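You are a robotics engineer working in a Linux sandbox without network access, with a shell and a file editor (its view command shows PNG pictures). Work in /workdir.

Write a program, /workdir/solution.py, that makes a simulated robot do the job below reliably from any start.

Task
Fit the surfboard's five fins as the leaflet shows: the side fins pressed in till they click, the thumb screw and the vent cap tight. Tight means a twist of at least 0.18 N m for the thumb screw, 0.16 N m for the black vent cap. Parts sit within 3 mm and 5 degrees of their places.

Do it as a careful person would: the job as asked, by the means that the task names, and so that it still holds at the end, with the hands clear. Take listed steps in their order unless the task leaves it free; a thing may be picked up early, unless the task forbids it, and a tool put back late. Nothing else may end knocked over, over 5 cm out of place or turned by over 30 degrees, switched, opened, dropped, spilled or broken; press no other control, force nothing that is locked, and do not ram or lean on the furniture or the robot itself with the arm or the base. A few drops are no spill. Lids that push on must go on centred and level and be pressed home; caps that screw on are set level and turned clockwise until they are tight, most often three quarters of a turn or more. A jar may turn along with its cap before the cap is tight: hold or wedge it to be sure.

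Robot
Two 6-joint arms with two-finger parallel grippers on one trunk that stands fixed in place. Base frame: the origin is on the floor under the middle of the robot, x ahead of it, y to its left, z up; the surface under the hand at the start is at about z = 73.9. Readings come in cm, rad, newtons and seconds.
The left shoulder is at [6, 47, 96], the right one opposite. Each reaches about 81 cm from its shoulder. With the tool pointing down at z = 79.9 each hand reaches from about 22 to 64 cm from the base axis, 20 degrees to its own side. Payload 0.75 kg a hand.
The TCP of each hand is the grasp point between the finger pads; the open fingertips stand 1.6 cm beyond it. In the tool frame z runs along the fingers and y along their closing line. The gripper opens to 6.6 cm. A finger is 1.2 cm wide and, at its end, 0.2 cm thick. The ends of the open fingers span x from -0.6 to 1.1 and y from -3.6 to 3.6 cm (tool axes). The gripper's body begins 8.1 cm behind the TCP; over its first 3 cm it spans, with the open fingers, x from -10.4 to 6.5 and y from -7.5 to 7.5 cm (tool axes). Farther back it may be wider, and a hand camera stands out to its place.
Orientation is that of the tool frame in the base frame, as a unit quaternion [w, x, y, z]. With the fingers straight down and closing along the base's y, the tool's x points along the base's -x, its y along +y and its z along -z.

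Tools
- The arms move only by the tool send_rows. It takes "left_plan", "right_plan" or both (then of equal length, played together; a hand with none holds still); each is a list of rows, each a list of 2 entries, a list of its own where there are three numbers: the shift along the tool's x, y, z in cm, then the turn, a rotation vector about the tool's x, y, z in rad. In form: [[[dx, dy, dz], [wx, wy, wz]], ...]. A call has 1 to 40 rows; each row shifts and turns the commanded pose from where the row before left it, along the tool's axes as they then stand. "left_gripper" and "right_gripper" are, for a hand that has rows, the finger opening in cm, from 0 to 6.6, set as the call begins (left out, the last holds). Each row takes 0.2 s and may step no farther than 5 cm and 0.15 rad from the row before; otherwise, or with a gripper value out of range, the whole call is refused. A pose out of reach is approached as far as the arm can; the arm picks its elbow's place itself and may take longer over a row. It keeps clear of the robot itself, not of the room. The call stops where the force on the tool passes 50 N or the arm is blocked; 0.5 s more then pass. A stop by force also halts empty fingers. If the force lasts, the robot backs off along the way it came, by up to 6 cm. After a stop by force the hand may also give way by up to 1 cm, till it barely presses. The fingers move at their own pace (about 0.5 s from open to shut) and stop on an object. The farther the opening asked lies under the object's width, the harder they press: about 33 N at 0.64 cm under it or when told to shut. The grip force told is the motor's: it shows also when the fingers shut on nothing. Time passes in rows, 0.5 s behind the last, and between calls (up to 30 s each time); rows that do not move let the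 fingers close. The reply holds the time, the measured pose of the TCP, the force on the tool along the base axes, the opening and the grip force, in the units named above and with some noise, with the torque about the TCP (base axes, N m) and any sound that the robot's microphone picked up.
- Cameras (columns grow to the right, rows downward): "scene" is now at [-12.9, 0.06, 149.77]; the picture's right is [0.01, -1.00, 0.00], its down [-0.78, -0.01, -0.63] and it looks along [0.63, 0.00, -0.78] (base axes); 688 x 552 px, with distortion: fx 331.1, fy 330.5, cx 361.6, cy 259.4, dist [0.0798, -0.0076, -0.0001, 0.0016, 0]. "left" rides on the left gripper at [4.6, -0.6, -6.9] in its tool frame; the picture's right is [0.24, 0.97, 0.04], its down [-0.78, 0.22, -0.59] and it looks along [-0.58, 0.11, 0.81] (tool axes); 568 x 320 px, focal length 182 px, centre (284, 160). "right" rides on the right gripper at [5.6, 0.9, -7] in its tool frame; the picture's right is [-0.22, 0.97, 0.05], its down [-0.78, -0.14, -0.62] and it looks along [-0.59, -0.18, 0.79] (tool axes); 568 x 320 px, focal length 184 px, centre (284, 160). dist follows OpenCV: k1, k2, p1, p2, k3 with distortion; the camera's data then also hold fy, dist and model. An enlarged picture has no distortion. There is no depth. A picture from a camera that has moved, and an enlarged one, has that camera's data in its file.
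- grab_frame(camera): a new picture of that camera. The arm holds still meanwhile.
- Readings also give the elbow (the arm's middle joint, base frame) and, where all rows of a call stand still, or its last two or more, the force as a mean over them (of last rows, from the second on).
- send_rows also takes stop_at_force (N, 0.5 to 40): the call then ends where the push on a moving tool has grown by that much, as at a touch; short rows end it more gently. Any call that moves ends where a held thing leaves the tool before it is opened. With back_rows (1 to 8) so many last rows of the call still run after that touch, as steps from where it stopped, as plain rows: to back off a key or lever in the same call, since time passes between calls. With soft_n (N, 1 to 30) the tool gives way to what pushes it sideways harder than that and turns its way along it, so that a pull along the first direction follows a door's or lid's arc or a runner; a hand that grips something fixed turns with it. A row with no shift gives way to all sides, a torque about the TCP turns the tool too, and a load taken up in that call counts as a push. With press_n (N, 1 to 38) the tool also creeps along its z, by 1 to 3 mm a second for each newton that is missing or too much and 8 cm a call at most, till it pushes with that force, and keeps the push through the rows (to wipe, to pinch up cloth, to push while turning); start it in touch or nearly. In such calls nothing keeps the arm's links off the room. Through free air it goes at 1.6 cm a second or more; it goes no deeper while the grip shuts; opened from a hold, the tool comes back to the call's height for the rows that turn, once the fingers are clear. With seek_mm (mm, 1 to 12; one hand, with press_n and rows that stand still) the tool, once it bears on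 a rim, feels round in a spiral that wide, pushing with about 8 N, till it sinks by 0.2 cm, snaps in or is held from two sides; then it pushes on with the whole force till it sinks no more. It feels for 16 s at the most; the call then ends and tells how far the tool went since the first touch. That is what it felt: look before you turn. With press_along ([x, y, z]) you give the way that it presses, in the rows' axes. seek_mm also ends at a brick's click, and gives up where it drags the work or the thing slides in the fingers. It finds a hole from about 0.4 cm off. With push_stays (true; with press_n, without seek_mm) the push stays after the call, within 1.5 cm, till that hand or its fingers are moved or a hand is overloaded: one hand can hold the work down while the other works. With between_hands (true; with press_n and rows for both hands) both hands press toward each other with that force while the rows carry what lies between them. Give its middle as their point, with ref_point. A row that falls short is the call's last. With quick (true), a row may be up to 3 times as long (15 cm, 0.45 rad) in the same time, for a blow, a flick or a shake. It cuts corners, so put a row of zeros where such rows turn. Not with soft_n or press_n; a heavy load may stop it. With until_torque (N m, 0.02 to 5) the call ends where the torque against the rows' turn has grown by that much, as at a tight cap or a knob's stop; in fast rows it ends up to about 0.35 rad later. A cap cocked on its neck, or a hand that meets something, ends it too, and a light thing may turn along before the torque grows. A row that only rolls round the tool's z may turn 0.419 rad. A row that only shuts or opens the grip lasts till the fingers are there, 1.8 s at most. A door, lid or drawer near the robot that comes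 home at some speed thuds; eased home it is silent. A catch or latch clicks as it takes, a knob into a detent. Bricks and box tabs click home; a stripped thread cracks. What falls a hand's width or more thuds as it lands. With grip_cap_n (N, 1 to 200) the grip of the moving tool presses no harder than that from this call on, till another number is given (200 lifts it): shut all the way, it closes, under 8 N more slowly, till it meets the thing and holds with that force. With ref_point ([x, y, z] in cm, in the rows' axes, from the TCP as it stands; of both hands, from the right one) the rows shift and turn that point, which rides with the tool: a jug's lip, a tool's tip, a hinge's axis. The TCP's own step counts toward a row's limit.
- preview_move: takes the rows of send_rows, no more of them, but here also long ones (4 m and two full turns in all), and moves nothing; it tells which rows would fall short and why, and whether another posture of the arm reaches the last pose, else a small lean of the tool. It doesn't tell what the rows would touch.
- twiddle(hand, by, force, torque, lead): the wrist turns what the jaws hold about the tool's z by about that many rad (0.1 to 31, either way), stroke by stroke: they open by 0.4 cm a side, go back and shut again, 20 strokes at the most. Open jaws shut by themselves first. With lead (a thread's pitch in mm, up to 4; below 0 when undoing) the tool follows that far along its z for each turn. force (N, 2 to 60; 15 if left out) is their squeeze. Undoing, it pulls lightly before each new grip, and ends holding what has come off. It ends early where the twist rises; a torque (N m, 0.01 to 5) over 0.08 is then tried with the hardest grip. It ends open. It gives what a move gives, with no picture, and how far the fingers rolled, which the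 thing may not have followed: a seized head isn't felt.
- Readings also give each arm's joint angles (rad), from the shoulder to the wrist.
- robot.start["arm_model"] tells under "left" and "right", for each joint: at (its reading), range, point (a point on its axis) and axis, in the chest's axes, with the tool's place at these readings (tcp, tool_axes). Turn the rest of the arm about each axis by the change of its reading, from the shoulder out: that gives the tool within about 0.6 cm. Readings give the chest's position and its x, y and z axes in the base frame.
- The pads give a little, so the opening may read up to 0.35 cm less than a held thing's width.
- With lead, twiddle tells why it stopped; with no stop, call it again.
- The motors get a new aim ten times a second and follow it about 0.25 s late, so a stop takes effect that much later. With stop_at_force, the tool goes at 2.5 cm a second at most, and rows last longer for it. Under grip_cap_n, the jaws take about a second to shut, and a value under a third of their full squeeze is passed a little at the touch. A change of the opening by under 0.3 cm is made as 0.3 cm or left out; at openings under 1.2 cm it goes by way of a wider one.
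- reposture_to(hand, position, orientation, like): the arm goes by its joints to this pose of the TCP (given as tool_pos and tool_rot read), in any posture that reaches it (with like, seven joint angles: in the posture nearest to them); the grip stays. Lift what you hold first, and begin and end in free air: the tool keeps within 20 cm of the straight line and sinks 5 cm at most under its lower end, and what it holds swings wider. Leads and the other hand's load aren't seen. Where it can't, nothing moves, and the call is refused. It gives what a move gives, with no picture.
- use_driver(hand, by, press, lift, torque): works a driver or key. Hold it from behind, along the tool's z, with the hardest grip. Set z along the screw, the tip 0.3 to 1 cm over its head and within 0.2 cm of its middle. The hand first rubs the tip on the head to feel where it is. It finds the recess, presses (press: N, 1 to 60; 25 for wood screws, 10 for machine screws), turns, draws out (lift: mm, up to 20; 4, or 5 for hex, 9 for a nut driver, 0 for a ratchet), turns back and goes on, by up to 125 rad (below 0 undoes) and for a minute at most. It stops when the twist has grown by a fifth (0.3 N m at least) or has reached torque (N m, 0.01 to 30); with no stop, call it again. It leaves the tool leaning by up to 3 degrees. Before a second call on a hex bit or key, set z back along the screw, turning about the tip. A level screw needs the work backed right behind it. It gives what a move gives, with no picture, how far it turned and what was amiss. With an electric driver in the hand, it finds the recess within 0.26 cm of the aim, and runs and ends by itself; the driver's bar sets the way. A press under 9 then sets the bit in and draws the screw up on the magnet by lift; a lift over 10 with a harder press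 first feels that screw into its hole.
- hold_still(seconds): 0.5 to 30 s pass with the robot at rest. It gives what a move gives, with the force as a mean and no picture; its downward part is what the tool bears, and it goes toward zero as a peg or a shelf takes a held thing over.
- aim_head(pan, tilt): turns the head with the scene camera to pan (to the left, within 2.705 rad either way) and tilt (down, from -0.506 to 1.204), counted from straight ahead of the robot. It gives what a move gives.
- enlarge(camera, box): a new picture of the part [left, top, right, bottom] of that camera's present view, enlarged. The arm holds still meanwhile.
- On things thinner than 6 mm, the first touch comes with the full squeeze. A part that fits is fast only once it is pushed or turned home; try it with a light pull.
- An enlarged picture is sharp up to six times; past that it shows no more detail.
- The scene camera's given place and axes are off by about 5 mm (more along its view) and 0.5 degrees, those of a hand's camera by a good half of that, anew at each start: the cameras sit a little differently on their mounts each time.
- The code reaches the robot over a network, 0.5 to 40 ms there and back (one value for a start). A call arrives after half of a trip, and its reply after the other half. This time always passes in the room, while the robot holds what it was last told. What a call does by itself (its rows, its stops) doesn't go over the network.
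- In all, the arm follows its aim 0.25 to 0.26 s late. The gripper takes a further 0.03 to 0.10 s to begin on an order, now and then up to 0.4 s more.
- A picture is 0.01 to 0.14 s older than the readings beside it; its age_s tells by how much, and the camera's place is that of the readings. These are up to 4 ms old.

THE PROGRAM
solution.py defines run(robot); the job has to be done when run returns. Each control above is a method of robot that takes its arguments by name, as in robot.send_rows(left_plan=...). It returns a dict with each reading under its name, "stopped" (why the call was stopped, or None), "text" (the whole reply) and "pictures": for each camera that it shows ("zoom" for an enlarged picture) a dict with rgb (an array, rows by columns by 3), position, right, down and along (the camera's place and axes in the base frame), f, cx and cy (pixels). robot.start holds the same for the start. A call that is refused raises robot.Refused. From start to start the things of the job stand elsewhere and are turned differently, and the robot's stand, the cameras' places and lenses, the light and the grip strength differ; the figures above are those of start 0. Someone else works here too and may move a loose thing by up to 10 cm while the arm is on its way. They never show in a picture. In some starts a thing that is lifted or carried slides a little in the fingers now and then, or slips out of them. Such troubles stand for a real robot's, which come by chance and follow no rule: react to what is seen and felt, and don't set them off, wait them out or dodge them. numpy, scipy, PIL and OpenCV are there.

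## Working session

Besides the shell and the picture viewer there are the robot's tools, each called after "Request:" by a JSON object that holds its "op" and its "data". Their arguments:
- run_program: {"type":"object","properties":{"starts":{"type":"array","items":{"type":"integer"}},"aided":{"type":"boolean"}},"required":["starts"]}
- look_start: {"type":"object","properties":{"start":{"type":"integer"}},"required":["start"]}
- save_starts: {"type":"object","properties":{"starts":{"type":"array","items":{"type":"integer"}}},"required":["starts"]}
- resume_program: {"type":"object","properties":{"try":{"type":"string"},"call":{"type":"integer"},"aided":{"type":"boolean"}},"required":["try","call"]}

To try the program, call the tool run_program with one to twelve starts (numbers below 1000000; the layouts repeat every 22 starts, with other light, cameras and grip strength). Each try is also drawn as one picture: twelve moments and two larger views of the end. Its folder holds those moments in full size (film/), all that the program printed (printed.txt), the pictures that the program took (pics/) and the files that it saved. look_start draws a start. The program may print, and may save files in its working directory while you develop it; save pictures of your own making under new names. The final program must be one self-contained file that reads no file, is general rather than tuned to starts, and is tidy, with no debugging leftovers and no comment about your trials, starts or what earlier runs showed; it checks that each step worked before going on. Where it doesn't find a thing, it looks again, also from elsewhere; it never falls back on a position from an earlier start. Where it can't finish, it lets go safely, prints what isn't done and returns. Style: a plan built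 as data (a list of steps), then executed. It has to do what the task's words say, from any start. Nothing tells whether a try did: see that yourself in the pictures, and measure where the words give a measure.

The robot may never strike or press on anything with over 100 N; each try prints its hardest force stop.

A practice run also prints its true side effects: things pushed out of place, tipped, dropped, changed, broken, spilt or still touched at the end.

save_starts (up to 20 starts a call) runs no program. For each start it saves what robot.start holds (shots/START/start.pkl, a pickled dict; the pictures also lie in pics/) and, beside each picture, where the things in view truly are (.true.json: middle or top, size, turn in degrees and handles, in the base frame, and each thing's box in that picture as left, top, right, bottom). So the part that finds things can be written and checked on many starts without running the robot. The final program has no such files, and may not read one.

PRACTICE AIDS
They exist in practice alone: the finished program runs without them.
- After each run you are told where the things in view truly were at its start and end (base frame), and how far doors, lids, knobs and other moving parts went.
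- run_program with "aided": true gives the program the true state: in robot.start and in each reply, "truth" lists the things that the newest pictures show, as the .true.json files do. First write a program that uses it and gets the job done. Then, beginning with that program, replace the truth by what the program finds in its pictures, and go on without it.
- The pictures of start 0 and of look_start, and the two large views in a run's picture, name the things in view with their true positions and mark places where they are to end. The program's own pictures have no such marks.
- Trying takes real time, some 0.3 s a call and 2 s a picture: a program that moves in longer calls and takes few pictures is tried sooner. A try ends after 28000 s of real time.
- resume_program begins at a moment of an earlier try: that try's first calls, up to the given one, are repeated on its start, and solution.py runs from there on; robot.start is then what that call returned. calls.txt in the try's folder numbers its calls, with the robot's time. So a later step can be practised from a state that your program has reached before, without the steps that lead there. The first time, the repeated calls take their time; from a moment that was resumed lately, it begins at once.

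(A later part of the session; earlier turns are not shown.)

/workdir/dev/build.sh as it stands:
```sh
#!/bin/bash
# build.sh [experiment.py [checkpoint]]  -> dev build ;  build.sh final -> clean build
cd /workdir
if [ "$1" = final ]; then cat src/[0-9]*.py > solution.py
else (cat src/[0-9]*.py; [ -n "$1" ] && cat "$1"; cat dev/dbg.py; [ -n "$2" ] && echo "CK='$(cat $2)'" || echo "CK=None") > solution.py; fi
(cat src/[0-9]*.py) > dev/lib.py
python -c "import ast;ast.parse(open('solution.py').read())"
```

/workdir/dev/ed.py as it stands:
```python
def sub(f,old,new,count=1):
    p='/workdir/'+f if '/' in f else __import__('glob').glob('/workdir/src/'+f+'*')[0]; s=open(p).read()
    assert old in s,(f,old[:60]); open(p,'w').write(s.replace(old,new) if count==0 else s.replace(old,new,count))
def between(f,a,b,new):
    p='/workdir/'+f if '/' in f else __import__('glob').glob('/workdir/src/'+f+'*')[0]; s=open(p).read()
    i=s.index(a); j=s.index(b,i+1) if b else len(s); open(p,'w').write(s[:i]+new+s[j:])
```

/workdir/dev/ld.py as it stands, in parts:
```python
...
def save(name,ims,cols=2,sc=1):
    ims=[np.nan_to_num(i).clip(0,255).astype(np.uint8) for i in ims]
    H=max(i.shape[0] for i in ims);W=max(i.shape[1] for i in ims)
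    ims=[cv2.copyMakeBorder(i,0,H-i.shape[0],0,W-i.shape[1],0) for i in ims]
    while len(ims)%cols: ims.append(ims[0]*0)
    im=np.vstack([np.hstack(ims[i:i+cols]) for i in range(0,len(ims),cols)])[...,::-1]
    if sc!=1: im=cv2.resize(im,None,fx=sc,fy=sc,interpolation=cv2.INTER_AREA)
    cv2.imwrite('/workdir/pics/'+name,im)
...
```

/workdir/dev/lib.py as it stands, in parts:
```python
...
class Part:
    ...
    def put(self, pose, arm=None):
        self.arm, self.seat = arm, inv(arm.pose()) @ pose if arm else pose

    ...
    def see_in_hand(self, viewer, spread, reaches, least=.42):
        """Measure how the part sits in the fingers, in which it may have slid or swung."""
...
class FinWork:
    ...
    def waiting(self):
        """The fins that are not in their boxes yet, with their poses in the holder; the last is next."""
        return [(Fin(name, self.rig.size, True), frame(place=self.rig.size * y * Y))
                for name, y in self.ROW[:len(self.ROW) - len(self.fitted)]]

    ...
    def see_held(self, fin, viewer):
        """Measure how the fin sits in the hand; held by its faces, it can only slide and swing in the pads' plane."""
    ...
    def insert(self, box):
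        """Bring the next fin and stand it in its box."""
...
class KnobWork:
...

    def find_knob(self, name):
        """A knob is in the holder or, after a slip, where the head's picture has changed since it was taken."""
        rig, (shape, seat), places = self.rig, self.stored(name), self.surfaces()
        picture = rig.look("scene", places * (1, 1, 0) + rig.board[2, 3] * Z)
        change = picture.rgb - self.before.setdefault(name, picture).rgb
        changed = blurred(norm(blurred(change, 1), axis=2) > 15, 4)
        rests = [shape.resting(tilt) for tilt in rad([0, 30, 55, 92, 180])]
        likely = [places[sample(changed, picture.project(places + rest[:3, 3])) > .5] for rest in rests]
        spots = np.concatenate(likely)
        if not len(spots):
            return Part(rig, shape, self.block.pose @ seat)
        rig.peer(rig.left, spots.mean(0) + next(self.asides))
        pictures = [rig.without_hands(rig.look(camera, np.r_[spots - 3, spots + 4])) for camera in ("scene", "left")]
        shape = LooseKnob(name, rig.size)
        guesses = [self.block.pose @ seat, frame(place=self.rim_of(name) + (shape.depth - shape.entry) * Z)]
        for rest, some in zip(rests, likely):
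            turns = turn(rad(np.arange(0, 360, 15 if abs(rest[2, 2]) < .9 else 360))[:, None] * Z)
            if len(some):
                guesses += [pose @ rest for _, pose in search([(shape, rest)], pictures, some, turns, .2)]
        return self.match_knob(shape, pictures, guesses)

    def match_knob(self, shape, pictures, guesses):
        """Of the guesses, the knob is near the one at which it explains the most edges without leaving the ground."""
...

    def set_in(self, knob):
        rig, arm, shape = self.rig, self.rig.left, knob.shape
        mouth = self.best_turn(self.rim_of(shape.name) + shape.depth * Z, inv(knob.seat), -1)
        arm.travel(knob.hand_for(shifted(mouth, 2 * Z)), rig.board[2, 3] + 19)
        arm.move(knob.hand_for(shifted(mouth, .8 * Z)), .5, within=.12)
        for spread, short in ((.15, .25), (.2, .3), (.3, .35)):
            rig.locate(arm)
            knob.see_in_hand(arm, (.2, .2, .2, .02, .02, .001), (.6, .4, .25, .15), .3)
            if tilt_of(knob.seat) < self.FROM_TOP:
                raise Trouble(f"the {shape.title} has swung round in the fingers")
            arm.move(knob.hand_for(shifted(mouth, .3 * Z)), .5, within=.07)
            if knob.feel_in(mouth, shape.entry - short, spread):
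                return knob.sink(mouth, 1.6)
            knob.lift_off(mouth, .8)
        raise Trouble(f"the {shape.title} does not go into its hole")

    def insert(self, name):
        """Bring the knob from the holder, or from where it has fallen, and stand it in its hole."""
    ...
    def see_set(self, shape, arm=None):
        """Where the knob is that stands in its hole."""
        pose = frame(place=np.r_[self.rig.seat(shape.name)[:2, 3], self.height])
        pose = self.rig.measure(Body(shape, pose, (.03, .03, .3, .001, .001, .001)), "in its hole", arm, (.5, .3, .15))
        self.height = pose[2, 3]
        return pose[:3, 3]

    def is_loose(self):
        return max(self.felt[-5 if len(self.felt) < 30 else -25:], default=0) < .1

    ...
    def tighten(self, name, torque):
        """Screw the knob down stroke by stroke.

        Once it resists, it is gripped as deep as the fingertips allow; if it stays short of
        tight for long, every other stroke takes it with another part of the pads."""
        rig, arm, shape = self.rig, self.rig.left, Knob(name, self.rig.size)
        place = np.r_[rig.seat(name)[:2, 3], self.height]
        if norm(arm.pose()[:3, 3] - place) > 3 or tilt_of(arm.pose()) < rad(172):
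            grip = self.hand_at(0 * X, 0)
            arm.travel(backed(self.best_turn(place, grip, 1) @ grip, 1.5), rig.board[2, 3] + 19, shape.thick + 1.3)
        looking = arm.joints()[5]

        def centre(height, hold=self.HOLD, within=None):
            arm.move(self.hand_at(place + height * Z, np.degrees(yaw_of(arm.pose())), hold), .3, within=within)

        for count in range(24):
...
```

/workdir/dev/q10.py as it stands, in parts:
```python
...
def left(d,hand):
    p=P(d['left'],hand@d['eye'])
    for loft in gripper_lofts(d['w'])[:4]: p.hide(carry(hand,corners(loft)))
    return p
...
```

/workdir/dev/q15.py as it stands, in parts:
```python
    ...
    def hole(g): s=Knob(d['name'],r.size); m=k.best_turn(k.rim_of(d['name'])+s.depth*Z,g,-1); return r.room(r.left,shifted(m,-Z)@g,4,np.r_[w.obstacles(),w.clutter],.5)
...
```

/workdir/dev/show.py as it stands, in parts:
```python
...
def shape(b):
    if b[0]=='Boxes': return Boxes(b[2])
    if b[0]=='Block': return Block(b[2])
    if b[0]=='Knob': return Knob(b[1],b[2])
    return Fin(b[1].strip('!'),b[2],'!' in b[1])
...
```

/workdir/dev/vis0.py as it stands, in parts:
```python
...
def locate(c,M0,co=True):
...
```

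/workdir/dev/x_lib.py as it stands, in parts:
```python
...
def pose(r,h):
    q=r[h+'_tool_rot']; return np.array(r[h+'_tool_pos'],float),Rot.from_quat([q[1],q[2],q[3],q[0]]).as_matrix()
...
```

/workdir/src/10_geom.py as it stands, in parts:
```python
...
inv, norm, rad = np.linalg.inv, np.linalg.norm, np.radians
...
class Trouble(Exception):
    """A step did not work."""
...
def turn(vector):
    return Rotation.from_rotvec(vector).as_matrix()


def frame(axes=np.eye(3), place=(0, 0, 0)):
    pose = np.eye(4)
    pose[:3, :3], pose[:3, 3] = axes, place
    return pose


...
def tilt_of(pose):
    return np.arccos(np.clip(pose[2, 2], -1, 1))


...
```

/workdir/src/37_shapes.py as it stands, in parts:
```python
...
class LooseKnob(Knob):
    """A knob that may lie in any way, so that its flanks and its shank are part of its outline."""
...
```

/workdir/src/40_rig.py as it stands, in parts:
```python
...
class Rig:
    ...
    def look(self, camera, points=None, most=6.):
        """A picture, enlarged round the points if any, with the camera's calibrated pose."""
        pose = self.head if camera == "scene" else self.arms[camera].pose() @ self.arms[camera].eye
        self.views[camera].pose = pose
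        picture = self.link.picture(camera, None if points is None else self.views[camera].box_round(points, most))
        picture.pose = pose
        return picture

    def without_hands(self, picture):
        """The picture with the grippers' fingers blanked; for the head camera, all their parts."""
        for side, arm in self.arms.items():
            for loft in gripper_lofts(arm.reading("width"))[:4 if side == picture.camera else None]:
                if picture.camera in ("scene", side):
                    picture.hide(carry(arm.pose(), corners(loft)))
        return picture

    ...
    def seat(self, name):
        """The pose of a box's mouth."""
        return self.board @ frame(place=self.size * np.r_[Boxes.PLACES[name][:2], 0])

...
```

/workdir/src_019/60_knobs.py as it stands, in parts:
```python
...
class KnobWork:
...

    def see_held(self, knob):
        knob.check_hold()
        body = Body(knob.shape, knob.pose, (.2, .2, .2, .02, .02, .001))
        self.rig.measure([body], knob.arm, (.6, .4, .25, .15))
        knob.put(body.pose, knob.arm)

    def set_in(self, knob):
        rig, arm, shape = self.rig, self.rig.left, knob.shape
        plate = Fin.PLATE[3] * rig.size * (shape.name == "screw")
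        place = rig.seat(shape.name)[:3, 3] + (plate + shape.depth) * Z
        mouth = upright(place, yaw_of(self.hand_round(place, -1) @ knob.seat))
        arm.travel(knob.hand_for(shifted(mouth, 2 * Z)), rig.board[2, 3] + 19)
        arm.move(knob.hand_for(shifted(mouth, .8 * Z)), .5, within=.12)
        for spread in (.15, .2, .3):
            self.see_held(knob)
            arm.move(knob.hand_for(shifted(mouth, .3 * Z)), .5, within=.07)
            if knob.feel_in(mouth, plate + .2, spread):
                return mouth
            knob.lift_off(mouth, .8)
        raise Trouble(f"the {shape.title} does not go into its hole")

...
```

View /workdir/runs/056_start147/film.png

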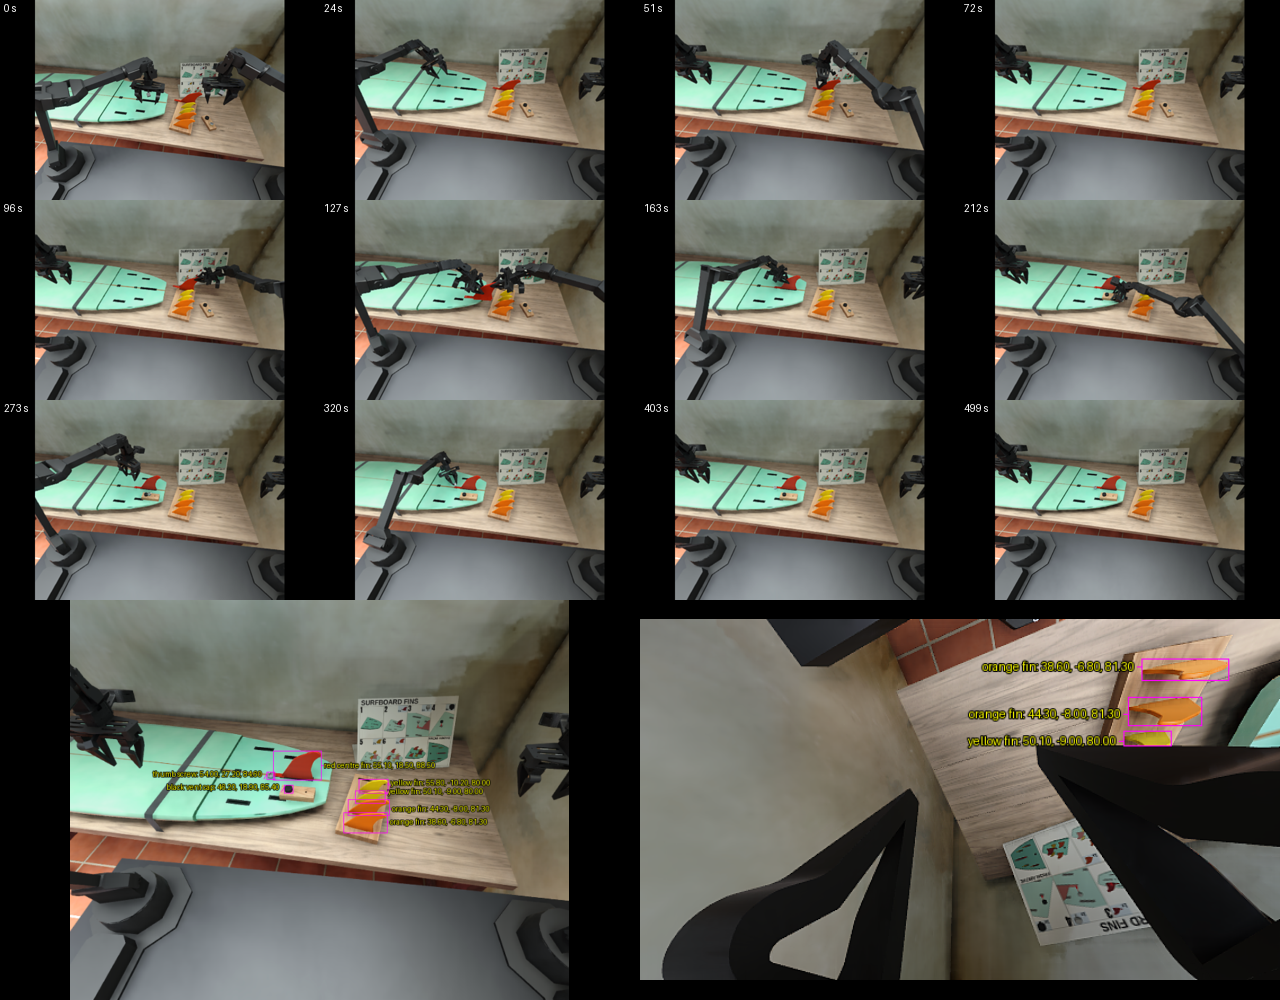

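```bash
cd /workdir && sed -n 165,236p runs/056_start147/calls.txt | cut -c1-120 | paste - - - ; cat src/20_arm.py; sed -n 135,200p src/37_shapes.py
```

```text
165 232.9 s enlarge	166 232.9 s enlarge	167 233.0 s enlarge
168 240.2 s send_rows	169 242.2 s send_rows	170 242.2 s enlarge
171 242.2 s grab_frame	172 244.1 s send_rows	173 245.0 s send_rows
174 245.9 s send_rows	175 246.0 s enlarge	176 246.0 s grab_frame
177 247.8 s send_rows	178 248.6 s send_rows	179 249.5 s send_rows
180 249.5 s enlarge	181 249.6 s grab_frame	182 250.4 s send_rows
183 251.3 s send_rows	184 252.8 s send_rows	185 255.6 s send_rows
186 258.3 s send_rows	187 259.3 s send_rows	188 259.3 s enlarge
189 259.4 s enlarge	190 265.6 s send_rows	191 265.6 s enlarge
192 265.7 s enlarge	193 273.0 s enlarge	194 277.7 s send_rows
195 279.6 s send_rows	196 279.6 s enlarge	197 279.7 s grab_frame
198 281.3 s send_rows	199 282.0 s send_rows	200 283.0 s send_rows
201 283.7 s send_rows	202 284.4 s send_rows	203 285.1 s send_rows
204 285.2 s enlarge	205 285.2 s grab_frame	206 286.8 s send_rows
207 287.5 s send_rows	208 288.3 s send_rows	209 289.0 s send_rows
210 289.0 s enlarge	211 289.1 s grab_frame	212 289.9 s send_rows
213 291.4 s send_rows	214 294.1 s send_rows	215 295.9 s send_rows
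216 298.9 s send_rows	217 301.2 s send_rows	218 302.1 s send_rows
219 303.0 s send_rows	220 303.9 s send_rows	221 304.8 s send_rows
222 305.6 s send_rows	223 306.3 s send_rows	224 306.3 s grab_frame
225 306.6 s enlarge	226 306.6 s grab_frame	227 310.1 s send_rows
228 310.8 s send_rows	229 311.5 s send_rows	230 312.3 s send_rows
231 313.0 s send_rows	232 313.8 s send_rows	233 314.6 s send_rows
234 315.3 s send_rows	235 316.0 s send_rows	236 316.8 s send_rows
# ---------------------------------------------------------------- the arms

def about(axis, angle):
    c, s = np.cos(angle), np.sin(angle)
    i, j = (axis + 1) % 3, (axis + 2) % 3
    axes = np.eye(3)
    axes[i, i], axes[i, j], axes[j, i], axes[j, j] = c, -s, s, c
    return axes


def gripper_lofts(opening):
    """Fingers, rail, body, camera mount and camera, each between two sections: x from, x to, y from, y to, z."""
    half = opening / 2
    finger = np.array([(-.25, .9, half - .03, half + .2, 1.7), (-2.8, 2.5, half + .5, half + 2.8, -4.6),
                       (-2.2, 2.6, half + .5, half + 2.8, -7.3)])
    other = finger[:, [0, 1, 3, 2, 4]] * (1, 1, -1, -1, 1)
    return np.array([finger[:2], other[:2], finger[1:], other[1:],
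                     [(-2, 2, -7.5, 7.5, -7.3), (-2.5, 2.5, -7.5, 7.5, -10.3)],
                     [(-4, 3, -3, 3, -8.3), (-3.3, 3.3, -3.3, 3.3, -26)],
                     [(-10.4, -9, -2.2, 2.2, -9), (-11.4, -4, -2.2, 2.2, -12.5)],
                     [(4.5, 6.5, -2, 2, -6.8), (2, 6.5, -2, 2, -9.4)]])


def corners(loft):
    return np.array([(x, y, z) for x0, x1, y0, y1, z in np.linspace(*loft, 3) for x in (x0, x1) for y in (y0, y1)])


def gripper_points(opening):
    """Points all over the gripper."""
    return np.array([(x, y, z) for loft in gripper_lofts(opening) for x0, x1, y0, y1, z in np.linspace(*loft, 4)
                     for x in np.linspace(x0, x1, 3) for y in np.linspace(y0, y1, 3)])


def clearance(hand, opening, points):
    """The distance from the gripper at that pose to the nearest point; below 0 where one is inside."""
    points, least = carry(inv(hand), points), np.inf
    for front, back in gripper_lofts(opening):
        x0, x1, y0, y1 = (np.interp(points[:, 2], (back[4], front[4]), ends) for ends in zip(back[:4], front[:4]))
        beyond = np.array([np.maximum(low - values, values - high)
                           for values, low, high in zip(points.T, (x0, y0, back[4]), (x1, y1, front[4]))])
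        least = min(least, (norm(np.maximum(beyond, 0), axis=0) + np.minimum(beyond.max(0), 0)).min())
    return least


class Arm:
    """Kinematics, calibration and motion of one arm. Poses are true ones unless called read."""

    JOINTS = [0, 1, 3, 4, 5, 6]
    PLAY = np.array([3, 13, 9, 4.5, 4, 3]) * 1e-3     # a command leads its joint by this
    END_MARGIN = np.array([.1, .075, .24, .12, .1, .12])
    STIFFNESS = np.array([230, 250, 230, 80, 100, 20])  # N m for each rad
    STILL = [[0, 0, 0], [0, 0, 0]]

    def __init__(self, link, side):
        self.link, self.side = link, side
        model = link.robot.start["arm_model"][side]
        chest = np.array(link.robot.start["chest position"])
        points = np.array(model["point"])[self.JOINTS] + chest
        upper = points[2] - points[1]
        self.shoulder, self.sign = points[1], np.sign(model["axis"][0][2])
        self.upper, self.fore = norm(upper), norm(points[4] - points[2])
        self.hand = norm(model["tcp"] + chest - points[4])
        outward = about(2, self.sign * model["at"][0]) @ X
        self.crook = np.arctan2(upper @ outward, upper[2]) - model["at"][1]
        low, high = np.array(model["range"])[self.JOINTS].T
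        self.low, self.high = low + self.END_MARGIN, high - self.END_MARGIN
        self.low[1] = -.7               # farther back the upper arm meets the robot's stand
        self.offset, self.flex = np.zeros(6), np.zeros(6)
        self.eye = inv(self.read_pose()) @ Picture(side, link.robot.start["pictures"][side]).pose
        self.local = np.zeros(6)        # what the last look near here found amiss
        self.command = self.joints()    # the commanded joint angles, which lead the read ones
        self.load = np.zeros(6)         # the part of that lead which presses on something
        self.play = self.PLAY           # as learnt so far
        self.slid = np.zeros(6)         # the way in which each joint last moved slowly

    def reading(self, name):
        return self.link.state[f"{self.side}_{name}"]

    def read_pose(self):
        w, x, y, z = self.reading("tool_rot")
        return frame(Rotation.from_quat([x, y, z, w]).as_matrix(), self.reading("tool_pos"))

    def joints(self):
        pose = self.read_pose()
        angles = np.array(self.reading("joint angles"))[self.JOINTS]
        weights = np.repeat([1 / .02, 1 / .0006], 3)
        slope = self.jacobian(angles) * weights[:, None]
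        miss = gap(self.forward(angles), pose) * weights
        return angles + np.linalg.solve(slope.T @ slope + np.eye(6) / .001 ** 2, slope.T @ miss)

    def chain(self, q):
        """The tool's pose, and a point and the direction of each joint's axis."""
        waist = about(2, self.sign * q[0])
        fore = waist @ about(1, q[1] + q[2])
        rolled = fore @ about(2, self.sign * q[3])
        hand = rolled @ about(1, q[4]) @ about(2, self.sign * q[5])
        elbow = self.shoulder + waist @ about(1, q[1] + self.crook) @ Z * self.upper
        wrist = elbow + fore[:, 2] * self.fore
        points = np.array([self.shoulder, self.shoulder, elbow, wrist, wrist, wrist])
        axes = np.array([self.sign * Z, waist[:, 1], waist[:, 1], self.sign * fore[:, 2],
                         rolled[:, 1], self.sign * hand[:, 2]])
        return frame(hand, wrist + hand[:, 2] * self.hand), points, axes

    def forward(self, q):
        return self.chain(q)[0]

    def jacobian(self, q):
        tool, points, axes = self.chain(q)
        return np.r_[np.cross(axes, tool[:3, 3] - points).T, axes.T]

    def weight_torques(self, q):
        """Rough torques (N m) that the links' weight puts on the joints."""
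        tool, points, axes = self.chain(q)
        shoulder, elbow, wrist = points[1:4]
        middles = np.array([.3 * shoulder + .7 * elbow, .37 * elbow + .63 * wrist,
                            .48 * wrist + .52 * tool[:3, 3] - tool[:3, 0]])
        borne = np.array([[1, 1, 1]] * 2 + [[0, 1, 1]] + [[0, 0, 1]] * 3) * [.8, .73, .72]
        moments = borne @ middles - borne.sum(1)[:, None] * points
        return .0981 * (moments[:, 0] * axes[:, 1] - moments[:, 1] * axes[:, 0])

    def inverse(self, pose):
        """Joint angles for a pose, elbow up; a pose beyond reach gives the stretched arm."""
        wrist = pose[:3, 3] - pose[:3, 2] * self.hand - self.shoulder
        heading = np.arctan2(wrist[1], wrist[0])
        cosine = (wrist @ wrist - self.upper ** 2 - self.fore ** 2) / (2 * self.upper * self.fore)
        bend = np.arccos(np.clip(cosine, -1, 1))
        slope = np.arctan2(norm(wrist[:2]), wrist[2]) - np.arctan2(
            self.fore * np.sin(bend), self.upper + self.fore * np.cos(bend))
        rest = (about(2, heading) @ about(1, slope + bend)).T @ pose[:3, :3]
        return np.array([self.sign * heading, slope - self.crook, bend + self.crook,
                         self.sign * np.arctan2(rest[1, 2], rest[0, 2]),
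                         np.arccos(np.clip(rest[2, 2], -1, 1)),
                         self.sign * np.arctan2(rest[2, 1], -rest[2, 0])])

    def hidden(self, q):
        """By how much the joints truly stand beyond their readings."""
        return self.offset + self.flex * self.weight_torques(q)

    def pose(self):
        q = self.joints()
        return nudged(self.forward(q + self.hidden(q)), self.local)

    def joints_for(self, pose):
        q = self.inverse(nudged(pose, -self.local))
        return q - self.hidden(q)

    def outward(self, pose):
        return unit((pose[:3, 3] - self.hand * pose[:3, 2] - self.shoulder) * [1, 1, 0])

    def leeway(self, *poses, spare=.5):
        """The least angle left to any joint's end at the poses, moved spare cm outward; below 0 is out of reach."""
        q = np.array([self.joints_for(shifted(pose, spare * self.outward(pose))) for pose in poses])
        return min((q - self.low).min(), (self.high - q).min(), q[:, 4].min() - .15)

    def reachable(self, pose, leeway=.05, spare=.5, most=25.):
        """The pose, drawn toward the shoulder as far as is needed to reach it."""
        nearer = (shifted(pose, -by * self.outward(pose)) for by in most * np.linspace(0, 1, 30) ** 2)
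        return next((each for each in nearer if self.leeway(each, spare=spare) > leeway), pose)

    def line_to(self, start, goal, count=40):
        """The joint angles along a straight line, or None if the arm cannot follow it."""
        way = gap(start, goal)
        path = np.array([self.joints_for(nudged(start, way * share)) for share in np.linspace(0, 1, count)])
        allowed = np.clip(path, self.low, self.high)
        beyond = abs(path - allowed).max(1)
        if beyond.max() < max(beyond[0], beyond[-1]) + .01 and abs(np.diff(path, axis=0)).max() < 1:
            return allowed

    def path_to(self, goal, step):
        """Joint angles row by row, easing in and out: along a straight line if the arm can follow one."""
        path = self.line_to(self.pose(), goal)
        if path is None:
            path = np.linspace(self.joints(), np.clip(self.joints_for(goal), self.low, self.high), 10)
        ways = np.array([gap(*pair) for pair in itertools.pairwise(map(self.forward, path))])
        efforts = norm(ways[:, :3], axis=1), 28 * norm(ways[:, 3:], axis=1), 14 * abs(np.diff(path, axis=0)).max(1)
        lengths = np.r_[0, np.cumsum(np.max(efforts, 0) + 1e-9)] / step
        rows = np.arange(1, np.ceil(lengths[-1] + 2 * min(1, lengths[-1] / 3)) + 1)
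        pace = np.minimum(np.minimum(rows, rows[::-1]), 3)
        return np.array([np.interp(lengths[-1] * np.cumsum(pace) / pace.sum(), lengths, q) for q in path.T]).T

    def drive(self, commands, grip=None, **options):
        """Send rows that take the commanded joint angles through commands; tell whether all ran."""
        commands = [self.command, *np.clip(commands, self.low - .01, self.high + .01)]
        rows = []
        for before, after in itertools.pairwise(map(self.forward, commands)):
            way = gap(before, after)
            count = int(max(norm(way[:3]) / 4.8, norm(way[3:]) / .145)) + 1
            for k in range(count):
                axes = nudged(before, way * k / count)[:3, :3]
                rows.append((way.reshape(2, 3) @ axes / count).tolist())
        if grip is not None:
            options[f"{self.side}_gripper"] = float(grip)
        for k in range(0, len(rows), 40):
            reply = self.link.act("send_rows", **{f"{self.side}_plan": rows[k:k + 40]}, **options)
            stopped = reply["stopped"] or ""
            if stopped or "out of reach" in reply["text"]:
                self.command, self.load = self.joints(), np.zeros(6)
                if "left the tool" in stopped:
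                    raise Trouble(f"something has slipped out of the {self.side} hand")
                if stopped and "torque" not in stopped:
                    raise Trouble(f"the {self.side} arm has met something")
                return False
        self.command = commands[-1]
        return True

    def follow(self, path, grip=None, load=None):
        """Take the read joint angles through path, leading each joint by what its friction needs.

        load is a further lead that makes the tool press. In free air a joint that has moved
        slowly is taken to lead by just its play, and one that has turned back tells that play."""
        first, free = self.joints(), load is None and not self.load.any()
        lead = self.command - first if free else np.clip(self.command - first - self.load, -self.play, self.play)
        path = [*path, *[path[-1]] * (0 if free else 3 - len(path))]
        loads = np.linspace(self.load, np.zeros(6) if load is None else load, 4)
        commands, ways = [], np.zeros(6)
        for k, (before, q) in enumerate(itertools.pairwise([first, *path])):
            way = np.sign(q - before) * (abs(q - before) * len(path) > .0008)
            lead = np.where(way, way * np.clip(way * lead, self.play, 1.5 * self.play), lead)
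            ways = np.where(way, way, ways)
            commands.append(q + lead + loads[min(k + 1, 3)])
        self.load = loads[-1]
        done = self.drive(commands, grip)
        last = self.joints()
        moved, lead = last - first, self.command - last
        slid = ways * (done & free & (ways * moved > .001) & (abs(moved).max() < .04 * len(path)))
        learnt = self.play + .15 * (slid * self.slid < 0) * (slid * lead - self.play)
        self.play = np.clip(learnt, self.PLAY / 3, self.PLAY * 3)
        self.slid = np.where(abs(moved) > .001, slid, self.slid)
        lead = np.where(slid, (lead + slid * self.play) / 2, lead)
        self.command = last + (np.clip(lead, -self.play, self.play) if free and abs(moved).max() > .1 else lead)
        return done

    def move(self, goal, step=3., grip=None, within=None):
        """Move through free air; with within (cm), correct till the tool is that close."""
        goal = self.reachable(goal, 0, 0, 1.5)
        done = self.follow(self.path_to(goal, step), grip)
        for _ in range(5 if within else 0):
            miss = gap(self.pose(), goal)
            if not done or max(norm(miss[:3]), 6 * norm(miss[3:])) < within:
                break
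            done = self.move(goal, .5)
        return done

    def travel(self, goal, over, grip=None, step=3.):
        """Go to goal by way of that height."""
        for pose in (self.pose(), goal):
            if pose[2, 3] < over - 1:
                self.move(self.reachable(shifted(pose, Z * (over - pose[2, 3])), 0), step)
        self.local = np.zeros(6)
        return self.move(goal, min(step, 2.), grip)

    def bear(self, goals, force, point):
        """Move through the poses while bearing down with that force at the point."""
        q = self.joints()
        q += self.hidden(q)
        wrench = np.r_[-Z, np.cross(point - self.forward(q)[:3, 3], -Z)] * force / 100
        path = np.clip([self.joints_for(goal) for goal in goals], self.low, self.high)
        return self.follow(path, load=self.jacobian(q).T @ wrench / self.STIFFNESS)

    def roll_to(self, angle, pivot, step=.14, rest=0, **options):
        """Turn the last joint to the angle, round a point given in the tool frame, then rest for some rows."""
        start, middle = self.command, carry(self.forward(self.command), pivot)
        rolled = np.linspace(start, np.r_[start[:5], angle], int(abs(angle - start[5]) / step) + 2)[1:]
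        commands = [self.inverse(shifted(pose, middle - carry(pose, pivot))) for pose in map(self.forward, rolled)]
        return self.drive(commands + commands[-1:] * rest, **options)

    def relax(self, force=0):
        """Stop pressing, all but that force downward."""
        q, self.load = self.joints(), np.zeros(6)
        self.drive(np.linspace(self.command, q - force / 100 * self.jacobian(q)[2] / self.STIFFNESS, 4)[1:])

    def grip(self, width):
        """Set the opening and tell what it comes to."""
        self.link.act("send_rows", **{f"{self.side}_plan": [self.STILL] * 4,
                                      f"{self.side}_gripper": float(width)})
        return self.reading("width")


class Link:
    """The robot, its newest readings and the number of clicks it has heard."""

    def __init__(self, robot):
        self.robot, self.state, self.clicks = robot, dict(robot.start), 0

    def call(self, control, **arguments):
        try:
            reply = getattr(self.robot, control)(**arguments)
        except self.robot.Refused as refusal:
            raise Trouble(f"{control} was refused: {refusal}") from refusal
        self.clicks += "snap" in reply["text"] or "click" in reply["text"]
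        return reply

    def act(self, control, **arguments):
        reply = self.call(control, **arguments)
        self.state.update(reply)
        return reply

    def picture(self, camera, box=None):
        if box is None:
            return Picture(camera, self.call("grab_frame", camera=camera)["pictures"][camera])
        return Picture(camera, self.call("enlarge", camera=camera, box=box)["pictures"]["zoom"])


    def fitting(self, inside, outside):
        if self.name == "screw":
            return super().fitting(inside, outside)
        return ramp(outside.max(-1) / (inside.max(-1) + 5), 1.1, 2) * ramp(inside.max(-1), 150, 90)

    def resting(self, tilt):
        """Its pose with that tilt on a level face."""
        on_rim = self.radius * np.sin(tilt) + self.height / 2 * abs(np.cos(tilt))
        return frame(turn(tilt * Y), max(on_rim, self.depth * (tilt == 0)) * Z)


class LooseKnob(Knob):
    """A knob that may lie in any way, so that its flanks and its shank are part of its outline."""

    SHANKS = {"screw": .23, "vent": .5}     # radii
    SPREAD = (.3, .04)

    def outline(self, eye):
        points, normals = super().outline(eye)
        under = -self.height / 2
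        levels = np.r_[np.linspace(.1 - self.depth, under - .5, 12), under / 2, 0, -under / 2]
        heights, sides = np.tile(levels, 2)[:, None], np.repeat([[1], [-1]], len(levels), 0) * unit(np.cross(Z, eye))
        flanks = sides * np.where(heights > under, self.radius, self.size * self.SHANKS[self.name]) + heights * Z
        past_head = flanks + (eye - flanks) * (under - heights) / (eye[2] - heights)
        shown = (norm(past_head[:, :2], axis=1) > .97 * self.radius) | (self.CREASES and eye[2] < under)
        return np.r_[points, flanks[shown]], np.r_[normals, sides[shown]]

    def likeness(self, colours):
        return colours

    def standing_out(self, inside, outside):
        return self.fitting(inside, outside)


class Block(Solid):
    """The screw holder; the origin is the middle of its top, with the vent cap toward x."""

    CREASES = True
    LENGTH, WIDTH, HEIGHT = 12, 5, 2.4
    SEATS = {"screw": -3, "vent": 3}

    def __init__(self, size):
        half = np.array([self.LENGTH, self.WIDTH, self.HEIGHT]) / 2
        edges = rim(half * [(1, 1, -1), (-1, 1, -1), (-1, -1, -1), (1, -1, -1), (1, 1, -1)], Z, half[2])
        for end in ([(-1, 0, -2), (-1, 0, 0)], [(1, 0, 0), (1, 0, -2)]):
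            edges += rim(half * end, Y, half[1])
        super().__init__("screw holder", size, edges)
        self.thick, self.depth, self.title = size * self.WIDTH, size * self.HEIGHT, self.name

    def likeness(self, colours):
        return colours

    def standing_out(self, inside, outside):
        return self.fitting(inside, outside) * ramp(hue_purity_light(inside)[1], .8, .6)

    def fitting(self, inside, outside):
        wooden = ramp((inside[..., 0] - inside[..., 2]) / (inside.max(-1) + 8), .08, .22)
        return wooden * super().fitting(inside, outside)


def search(parts, pictures, places, turns, margin=.4):
    """For each turn of a group of posed shapes, its score and pose at the best place; the best first."""
    views = [(shape, seat, picture, blurred(shape.likeness(picture.rgb), 1.))
             for (shape, seat), picture in itertools.product(parts, pictures)]

    def scores(axes, spots, count, apart):
```

```bash
cd /workdir && cat > solution.py <<'E'
def run(robot):
    s=robot.start
    print({k:s[k] for k in ('left_tool_pos','left_tool_rot','left_width','left_contact_force') if k in s})
    robot.grab_frame(camera='left')
    robot.enlarge(camera='scene', box=[220,190,340,286])
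E
```

```text
(no output)
```

Request:
{"op": "resume_program", "data": {"try": "056_start147", "call": 209}}

```text
start 147: the program ran to its end; ended at 289 s after 2 calls; force stops 0; side effects: fin vent is still touched; fin screw was dropped, not set down; picture: runs/057_start147/film.png
truly, at the start (base frame, cm): red centre fin middle [62.3, -9.8, 82.3], turned -102.0 degrees; orange fin middle [38.6, -6.8, 81.3], turned -102.0 degrees; orange fin middle [44.3, -8.0, 81.3], turned -102.0 degrees; yellow fin middle [50.1, -9.0, 80.0], turned -102.0 degrees; yellow fin middle [55.7, -10.2, 80.0], turned -102.0 degrees; thumb screw middle [43.0, -26.0, 76.6], turned 43.0 degrees; black vent cap middle [48.3, -23.8, 76.6], turned -30.0 degrees; screw holder middle [45.7, -24.9, 75.3], turned -68.0 degrees; fin holder middle [50.3, -8.0, 75.4], turned -102.0 degrees
truly, at the end (base frame, cm): red centre fin middle [55.1, 18.5, 88.5], turned -93.0 degrees; orange fin middle [38.6, -6.8, 81.3], turned -102.0 degrees; orange fin middle [44.3, -8.0, 81.3], turned -102.0 degrees; yellow fin middle [50.1, -9.0, 80.0], turned -102.0 degrees; yellow fin middle [55.8, -10.2, 80.0], turned -102.0 degrees; thumb screw middle [46.5, 14.7, 87.0], turned -123.0 degrees; black vent cap middle [46.3, 17.6, 85.4], turned 34.0 degrees; screw holder middle [46.1, 14.6, 84.0], turned -3.0 degrees; fin holder middle [50.3, -8.0, 75.4], turned -102.0 degrees
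{'left_tool_pos': [46.28, 14.24, 87.93], 'left_tool_rot': [0.044, -0.013, 0.998, 0.048], 'left_width': 4.0, 'left_contact_force': [-3.8, 4.1, 1.4]}
```

Request:
{"op": "resume_program", "data": {"try": "056_start147", "call": 223}}

```text
start 147: the program ran to its end; ended at 306 s after 2 calls; force stops 0; side effects: fin screw is still touched; picture: runs/058_start147/film.png
truly, at the start (base frame, cm): red centre fin middle [62.3, -9.8, 82.3], turned -102.0 degrees; orange fin middle [38.6, -6.8, 81.3], turned -102.0 degrees; orange fin middle [44.3, -8.0, 81.3], turned -102.0 degrees; yellow fin middle [50.1, -9.0, 80.0], turned -102.0 degrees; yellow fin middle [55.7, -10.2, 80.0], turned -102.0 degrees; thumb screw middle [43.0, -26.0, 76.6], turned 43.0 degrees; black vent cap middle [48.3, -23.8, 76.6], turned -30.0 degrees; screw holder middle [45.7, -24.9, 75.3], turned -68.0 degrees; fin holder middle [50.3, -8.0, 75.4], turned -102.0 degrees
truly, at the end (base frame, cm): red centre fin middle [55.1, 18.5, 88.5], turned -93.0 degrees; orange fin middle [38.6, -6.8, 81.3], turned -102.0 degrees; orange fin middle [44.3, -8.0, 81.3], turned -102.0 degrees; yellow fin middle [50.1, -9.0, 80.0], turned -102.0 degrees; yellow fin middle [55.8, -10.2, 80.0], turned -102.0 degrees; thumb screw middle [56.1, 27.6, 87.2], turned -78.0 degrees; black vent cap middle [46.2, 18.9, 85.4], turned 35.0 degrees; screw holder middle [46.1, 15.8, 84.0], turned -1.0 degrees; fin holder middle [50.3, -8.0, 75.4], turned -102.0 degrees
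{'left_tool_pos': [56.03, 27.68, 87.46], 'left_tool_rot': [-0.212, -0.383, 0.893, -0.106], 'left_width': 2.44, 'left_contact_force': [-3.7, 1.2, 1.6]}
```

Request:
{"op": "resume_program", "data": {"try": "056_start147", "call": 244}}

```text
start 147: the program ran to its end; ended at 326 s after 2 calls; force stops 0; side effects: fin screw is still touched; picture: runs/059_start147/film.png
truly, at the start (base frame, cm): red centre fin middle [62.3, -9.8, 82.3], turned -102.0 degrees; orange fin middle [38.6, -6.8, 81.3], turned -102.0 degrees; orange fin middle [44.3, -8.0, 81.3], turned -102.0 degrees; yellow fin middle [50.1, -9.0, 80.0], turned -102.0 degrees; yellow fin middle [55.7, -10.2, 80.0], turned -102.0 degrees; thumb screw middle [43.0, -26.0, 76.6], turned 43.0 degrees; black vent cap middle [48.3, -23.8, 76.6], turned -30.0 degrees; screw holder middle [45.7, -24.9, 75.3], turned -68.0 degrees; fin holder middle [50.3, -8.0, 75.4], turned -102.0 degrees
truly, at the end (base frame, cm): red centre fin middle [55.1, 18.5, 88.5], turned -93.0 degrees; orange fin middle [38.6, -6.8, 81.3], turned -102.0 degrees; orange fin middle [44.3, -8.0, 81.3], turned -102.0 degrees; yellow fin middle [50.1, -9.0, 80.0], turned -102.0 degrees; yellow fin middle [55.8, -10.2, 80.0], turned -102.0 degrees; thumb screw middle [56.3, 27.5, 85.1], turned -76.0 degrees; black vent cap middle [46.2, 18.9, 85.4], turned 35.0 degrees; screw holder middle [46.1, 15.8, 84.0], turned -1.0 degrees; fin holder middle [50.3, -8.0, 75.4], turned -102.0 degrees
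{'left_tool_pos': [56.2, 27.57, 85.34], 'left_tool_rot': [-0.213, -0.383, 0.892, -0.112], 'left_width': 2.44, 'left_contact_force': [3.4, 0.3, 10.9]}
```

```bash
cd /workdir && dev/build.sh final; ls runs/057_start147/pics; cd dev; python - <<'E'
from ld import *
import glob
ims=[]
for r in ('057','058','059'):
    fs=sorted(glob.glob(f'/workdir/runs/{r}_start147/pics/*.png'))[-2:]
    for f in fs:
        im=cv2.imread(f)[...,::-1]
        ims.append(cv2.resize(im,(int(im.shape[1]*400/im.shape[0]),400)))
save('a.png',ims)
E
```

```text
243_left.json
243_left.png
244_zoom.json
244_zoom.png
```

View /workdir/pics/a.png

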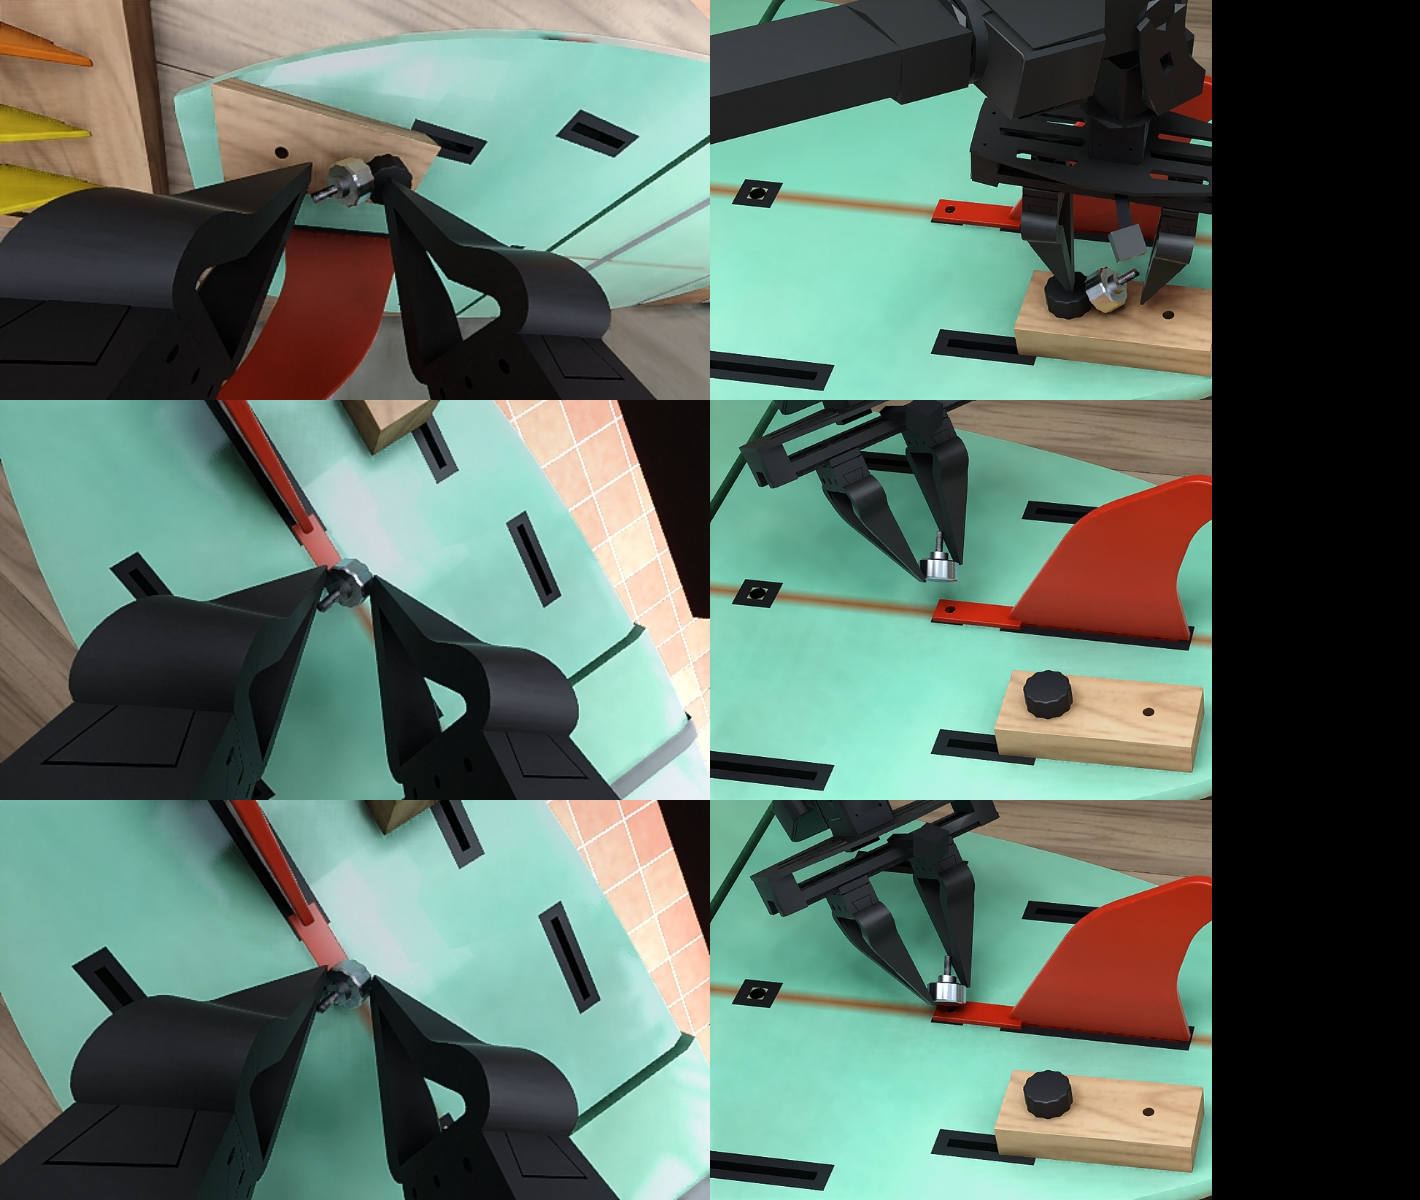

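```bash
cd /workdir/dev && cat > p2.py <<'E'
from ed import *
sub('60','rad([0, 30, 55, 92, 180])]','rad([0, 30, 55, 92, 125, 150, 180])]')
sub('60','''        pictures = [rig.without_hands(rig.look(camera, np.r_[spots - 3, spots + 4])) for camera in ("scene", "left")]
        shape = LooseKnob(name, rig.size)
''','''        shape, pictures = LooseKnob(name, rig.size), self.close_ups(spots)
''')
sub('60','''    def find_knob(self, name):''','''    def close_ups(self, spots):
        rig = self.rig
        return [rig.without_hands(rig.look(camera, np.vstack([spots - 3, spots + 4]))) for camera in ("scene", "left")]

    def find_knob(self, name):''')
sub('60','''    def set_in(self, knob):
        rig, arm, shape = self.rig, self.rig.left, knob.shape
''','''    def see_held(self, knob):
        """Measure how the knob sits in the hand; one that was found loose may be the wrong way up."""
        self.rig.locate(knob.arm)
        knob.see_in_hand(knob.arm, (.2, .2, .2, .02, .02, .001), (.6, .4, .25, .15), .3)
        if isinstance(knob.shape, LooseKnob):
            ways = knob.pose, knob.pose @ frame(turn(np.pi * X))
            with contextlib.suppress(Missing):
                seen = self.match_knob(knob.shape, self.close_ups(knob.pose[:3, 3]), ways)
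                knob.put(max(ways, key=lambda pose: pose[:3, 2] @ seen.pose[:3, 2]), knob.arm)

    def set_in(self, knob):
        rig, arm, shape = self.rig, self.rig.left, knob.shape
''')
sub('60','''            rig.locate(arm)
            knob.see_in_hand(arm, (.2, .2, .2, .02, .02, .001), (.6, .4, .25, .15), .3)
            if tilt_of(knob.seat) < self.FROM_TOP:
                raise Trouble(f"the {shape.title} has swung round in the fingers")
''','''            self.see_held(knob)
            if tilt_of(knob.seat) < self.FROM_TOP:
                raise Trouble(f"the {shape.title} is not held from its top")
''')
sub('60','''    def is_loose(self):''','''    def keep_set(self, shape):
        """Set the knob in anew if, with the hand out of the way, it is not to be seen in its hole."""
        if shape.name not in self.waiting and self.rig.left.pose()[2, 3] > self.height + 10:
            try:
                self.see_set(shape)
            except Missing:
                self.waiting.append(shape.name)
        if shape.name in self.waiting:
            self.insert(shape.name)

    def is_loose(self):''')
sub('60','''        place = np.r_[rig.seat(name)[:2, 3], self.height]
''','''        self.keep_set(shape)
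        place = np.r_[rig.seat(name)[:2, 3], self.height]
''')
E
python p2.py; cd ..; awk 'length>120' src/*.py; dev/build.sh dev/e5.py; cat dev/q22.py; diff dev/e5.py dev/e14.py
```

```text
from q20 import *
from types import SimpleNamespace as NS
import lib
C=pickle.load(open('/tmp/knobcases.pkl','rb'))
def test(show=False,only=None):
  ims=[]; bad=0; t0=time.time(); margins=[]
  for c in C:
    if only and c['name']!=only: continue
    r=Rig.__new__(Rig); r.size,r.board,r.fitted=c['size'],c['board'],{}
    r.fitted={'centre':Fin('red',r.size,True)} 
    r.left=NS(side='left',local=np.zeros(6),pose=lambda:frame(),eye=frame())
    k=KnobWork(r,NS(holder=c['fh'] if c['fh'] is not None else frame(place=(0,-99,0)))); k.block=NS(pose=c['block']); k.before[c['name']]=c['ref']
    keep=[p.pose for p in c['P']]
    it=iter([c['now'],*c['P']]); r.look=lambda *a: next(it); r.peer=lambda *a:0; r.without_hands=lambda p:p
    fits=[]; f0=lib.fit_outlines
    def fo(P,B,*a): v=f0(P,B,*a); fits.append((sum((B[0].seen[p.camera]-.5)*len(B[0].shape.outline(carry(inv(B[0].pose),p.pose[:3,3]))[0]) for p in P)/100-.2*abs(B[0].pose[2,3]-B[0].expected[2,3]),B[0].pose,dict(B[0].seen),P[1].pose)); return v
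    lib.fit_outlines=fo
    try: kn=k.find_knob(c['name'])
    except Missing: kn=None
    finally: lib.fit_outlines=f0
    T=c['T']
    if kn is None or not fits: print(c['tag'],'missing' if kn is None else 'nochange',T['tilt'],T['centre']); continue
    best=next(f for f in fits if f[1] is kn.pose); tilt=np.degrees(tilt_of(kn.pose))
    alt=max((f for f in fits if f[1][:3,2]@kn.pose[:3,2]<.9),key=lambda f:f[0],default=best)
    good=max((f[0] for f in fits if abs(np.degrees(tilt_of(f[1]))-T['tilt'])<8),default=0)
    b=abs(tilt-T['tilt'])>10 or norm(kn.pose[:3,3]-T['centre'])>2.2; bad+=b; margins.append(best[0]-alt[0])
    if b or best[0]-alt[0]<.04: print(c['tag'],np.array(list(best[2].values())).round(2),'tilt %d true %d best %.2f alt %.2f good %.2f'%(tilt,T['tilt'],best[0],alt[0],good),'BAD'*int(b))
    c['P'][1].pose=best[3]
    if b or show: ims+=[crop(p,[Body(kn.shape,kn.pose)],kn.pose[:3,3],'%s %d/%d'%(c['tag'],tilt,T['tilt']),200) for p in c['P']]
    for p,q in zip(c['P'],keep): p.pose=q
  print('bad',bad,'of',len(margins),'margin',np.median(margins).round(2),'%.0fs'%(time.time()-t0))
  if ims: save('a.png',ims,8)
if __name__=='__main__': test(only=sys.argv[1] if sys.argv[1:] else None)
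35,39c35,36
< def run(robot):
<     if CK: r,w,k,first=restore()
<     else: r=Rig(robot); w=FinWork(r); k=KnobWork(r,w); first=0
<     for i,(title,action,args) in list(enumerate(make_plan(r,w,k)))[first:]:
<         if i>3: ck(title[:22],r,w,k,i)
---
> def steps(r,plan):
>     for title,action,args in plan:
44,45c41
<         if not carry_out(r,title,act,args): let_go(r,w); print('GAVE UP',title); return dbg('GAVE UP')
<         if i==2: show_cal(r)
---
>         if not carry_out(r,title,act,args): let_go(r,plan[4][1].__self__); print('GAVE UP',title); return dbg('GAVE UP')
46a43,67
> 
> MODE=set()
> def _tk(r,name):
>     r.look('scene'); return [t for t in SPY.truth or [] if ('thumb' if name=='screw' else 'cap') in t['name']]
> def _kp(k,name,f=KnobWork.pick):
>     knob=f(k,name); r=k.rig; arm=r.left
>     if name not in MODE: return knob
>     MODE.remove(name); h=arm.pose(); u=RNG.uniform()
>     if u<.75: g=shifted(h,np.r_[RNG.normal(0,.4,2),RNG.uniform(0,4)])
>     else: g=shifted(h,np.r_[RNG.uniform(0,.45)*(k.rim_of(name)-h[:3,3])[:2]*(0,1),r.board[2,3]+9-h[2,3]]); arm.move(shifted(h,(g-h)[2,3]*Z))
>     arm.move(g,1.); last=knob.pose
>     r.carried=None; knob.put(last); arm.move(shifted(g,np.r_[RNG.normal(0,.3,2),.5])@frame(turn(RNG.normal(0,.12)*Y)),.5,grip=knob.shape.thick+.4); arm.grip(0)
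>     raise Trouble('DROP knob')
> def _fk(k,knob,name):
>     s=knob.shape; dbg('FOUND #%d'%SPY.n,type(s).__name__,carry(inv(k.rig.board),knob.pose[:3,3]),'tilt',np.degrees(tilt_of(knob.pose)),[(carry(knob.pose,(s.height/2-s.depth)/2*Z)-t['centre'],t['tilt']) for t in _tk(k.rig,name)])
> _wrap(KnobWork,'find_knob',_fk)
> _wrap(KnobWork,'grip_on',lambda k,g,knob: dbg('GRIP swing',np.degrees(np.arctan2(g[2,0],-g[2,2])),'lean',180-np.degrees(tilt_of(knob.pose@g))))
> _wrap(KnobWork,'tighten',lambda k,v,name,*a: dbg('TIGHT',[(t['centre']-k.rim_of(name),t['tilt']) for t in _tk(k.rig,name)]))
> KnobWork.pick=_kp
> def run(robot):
>     global RNG
>     RNG=np.random.default_rng(int(abs(robot.start['left_tool_pos'][0])*1e4)+SEED); MODE.update(['screw','vent'])
>     r=Rig(robot); w=FinWork(r); k=KnobWork(r,w)
>     steps(r,make_plan(r,w,k)[:12])
> SEED=0
```

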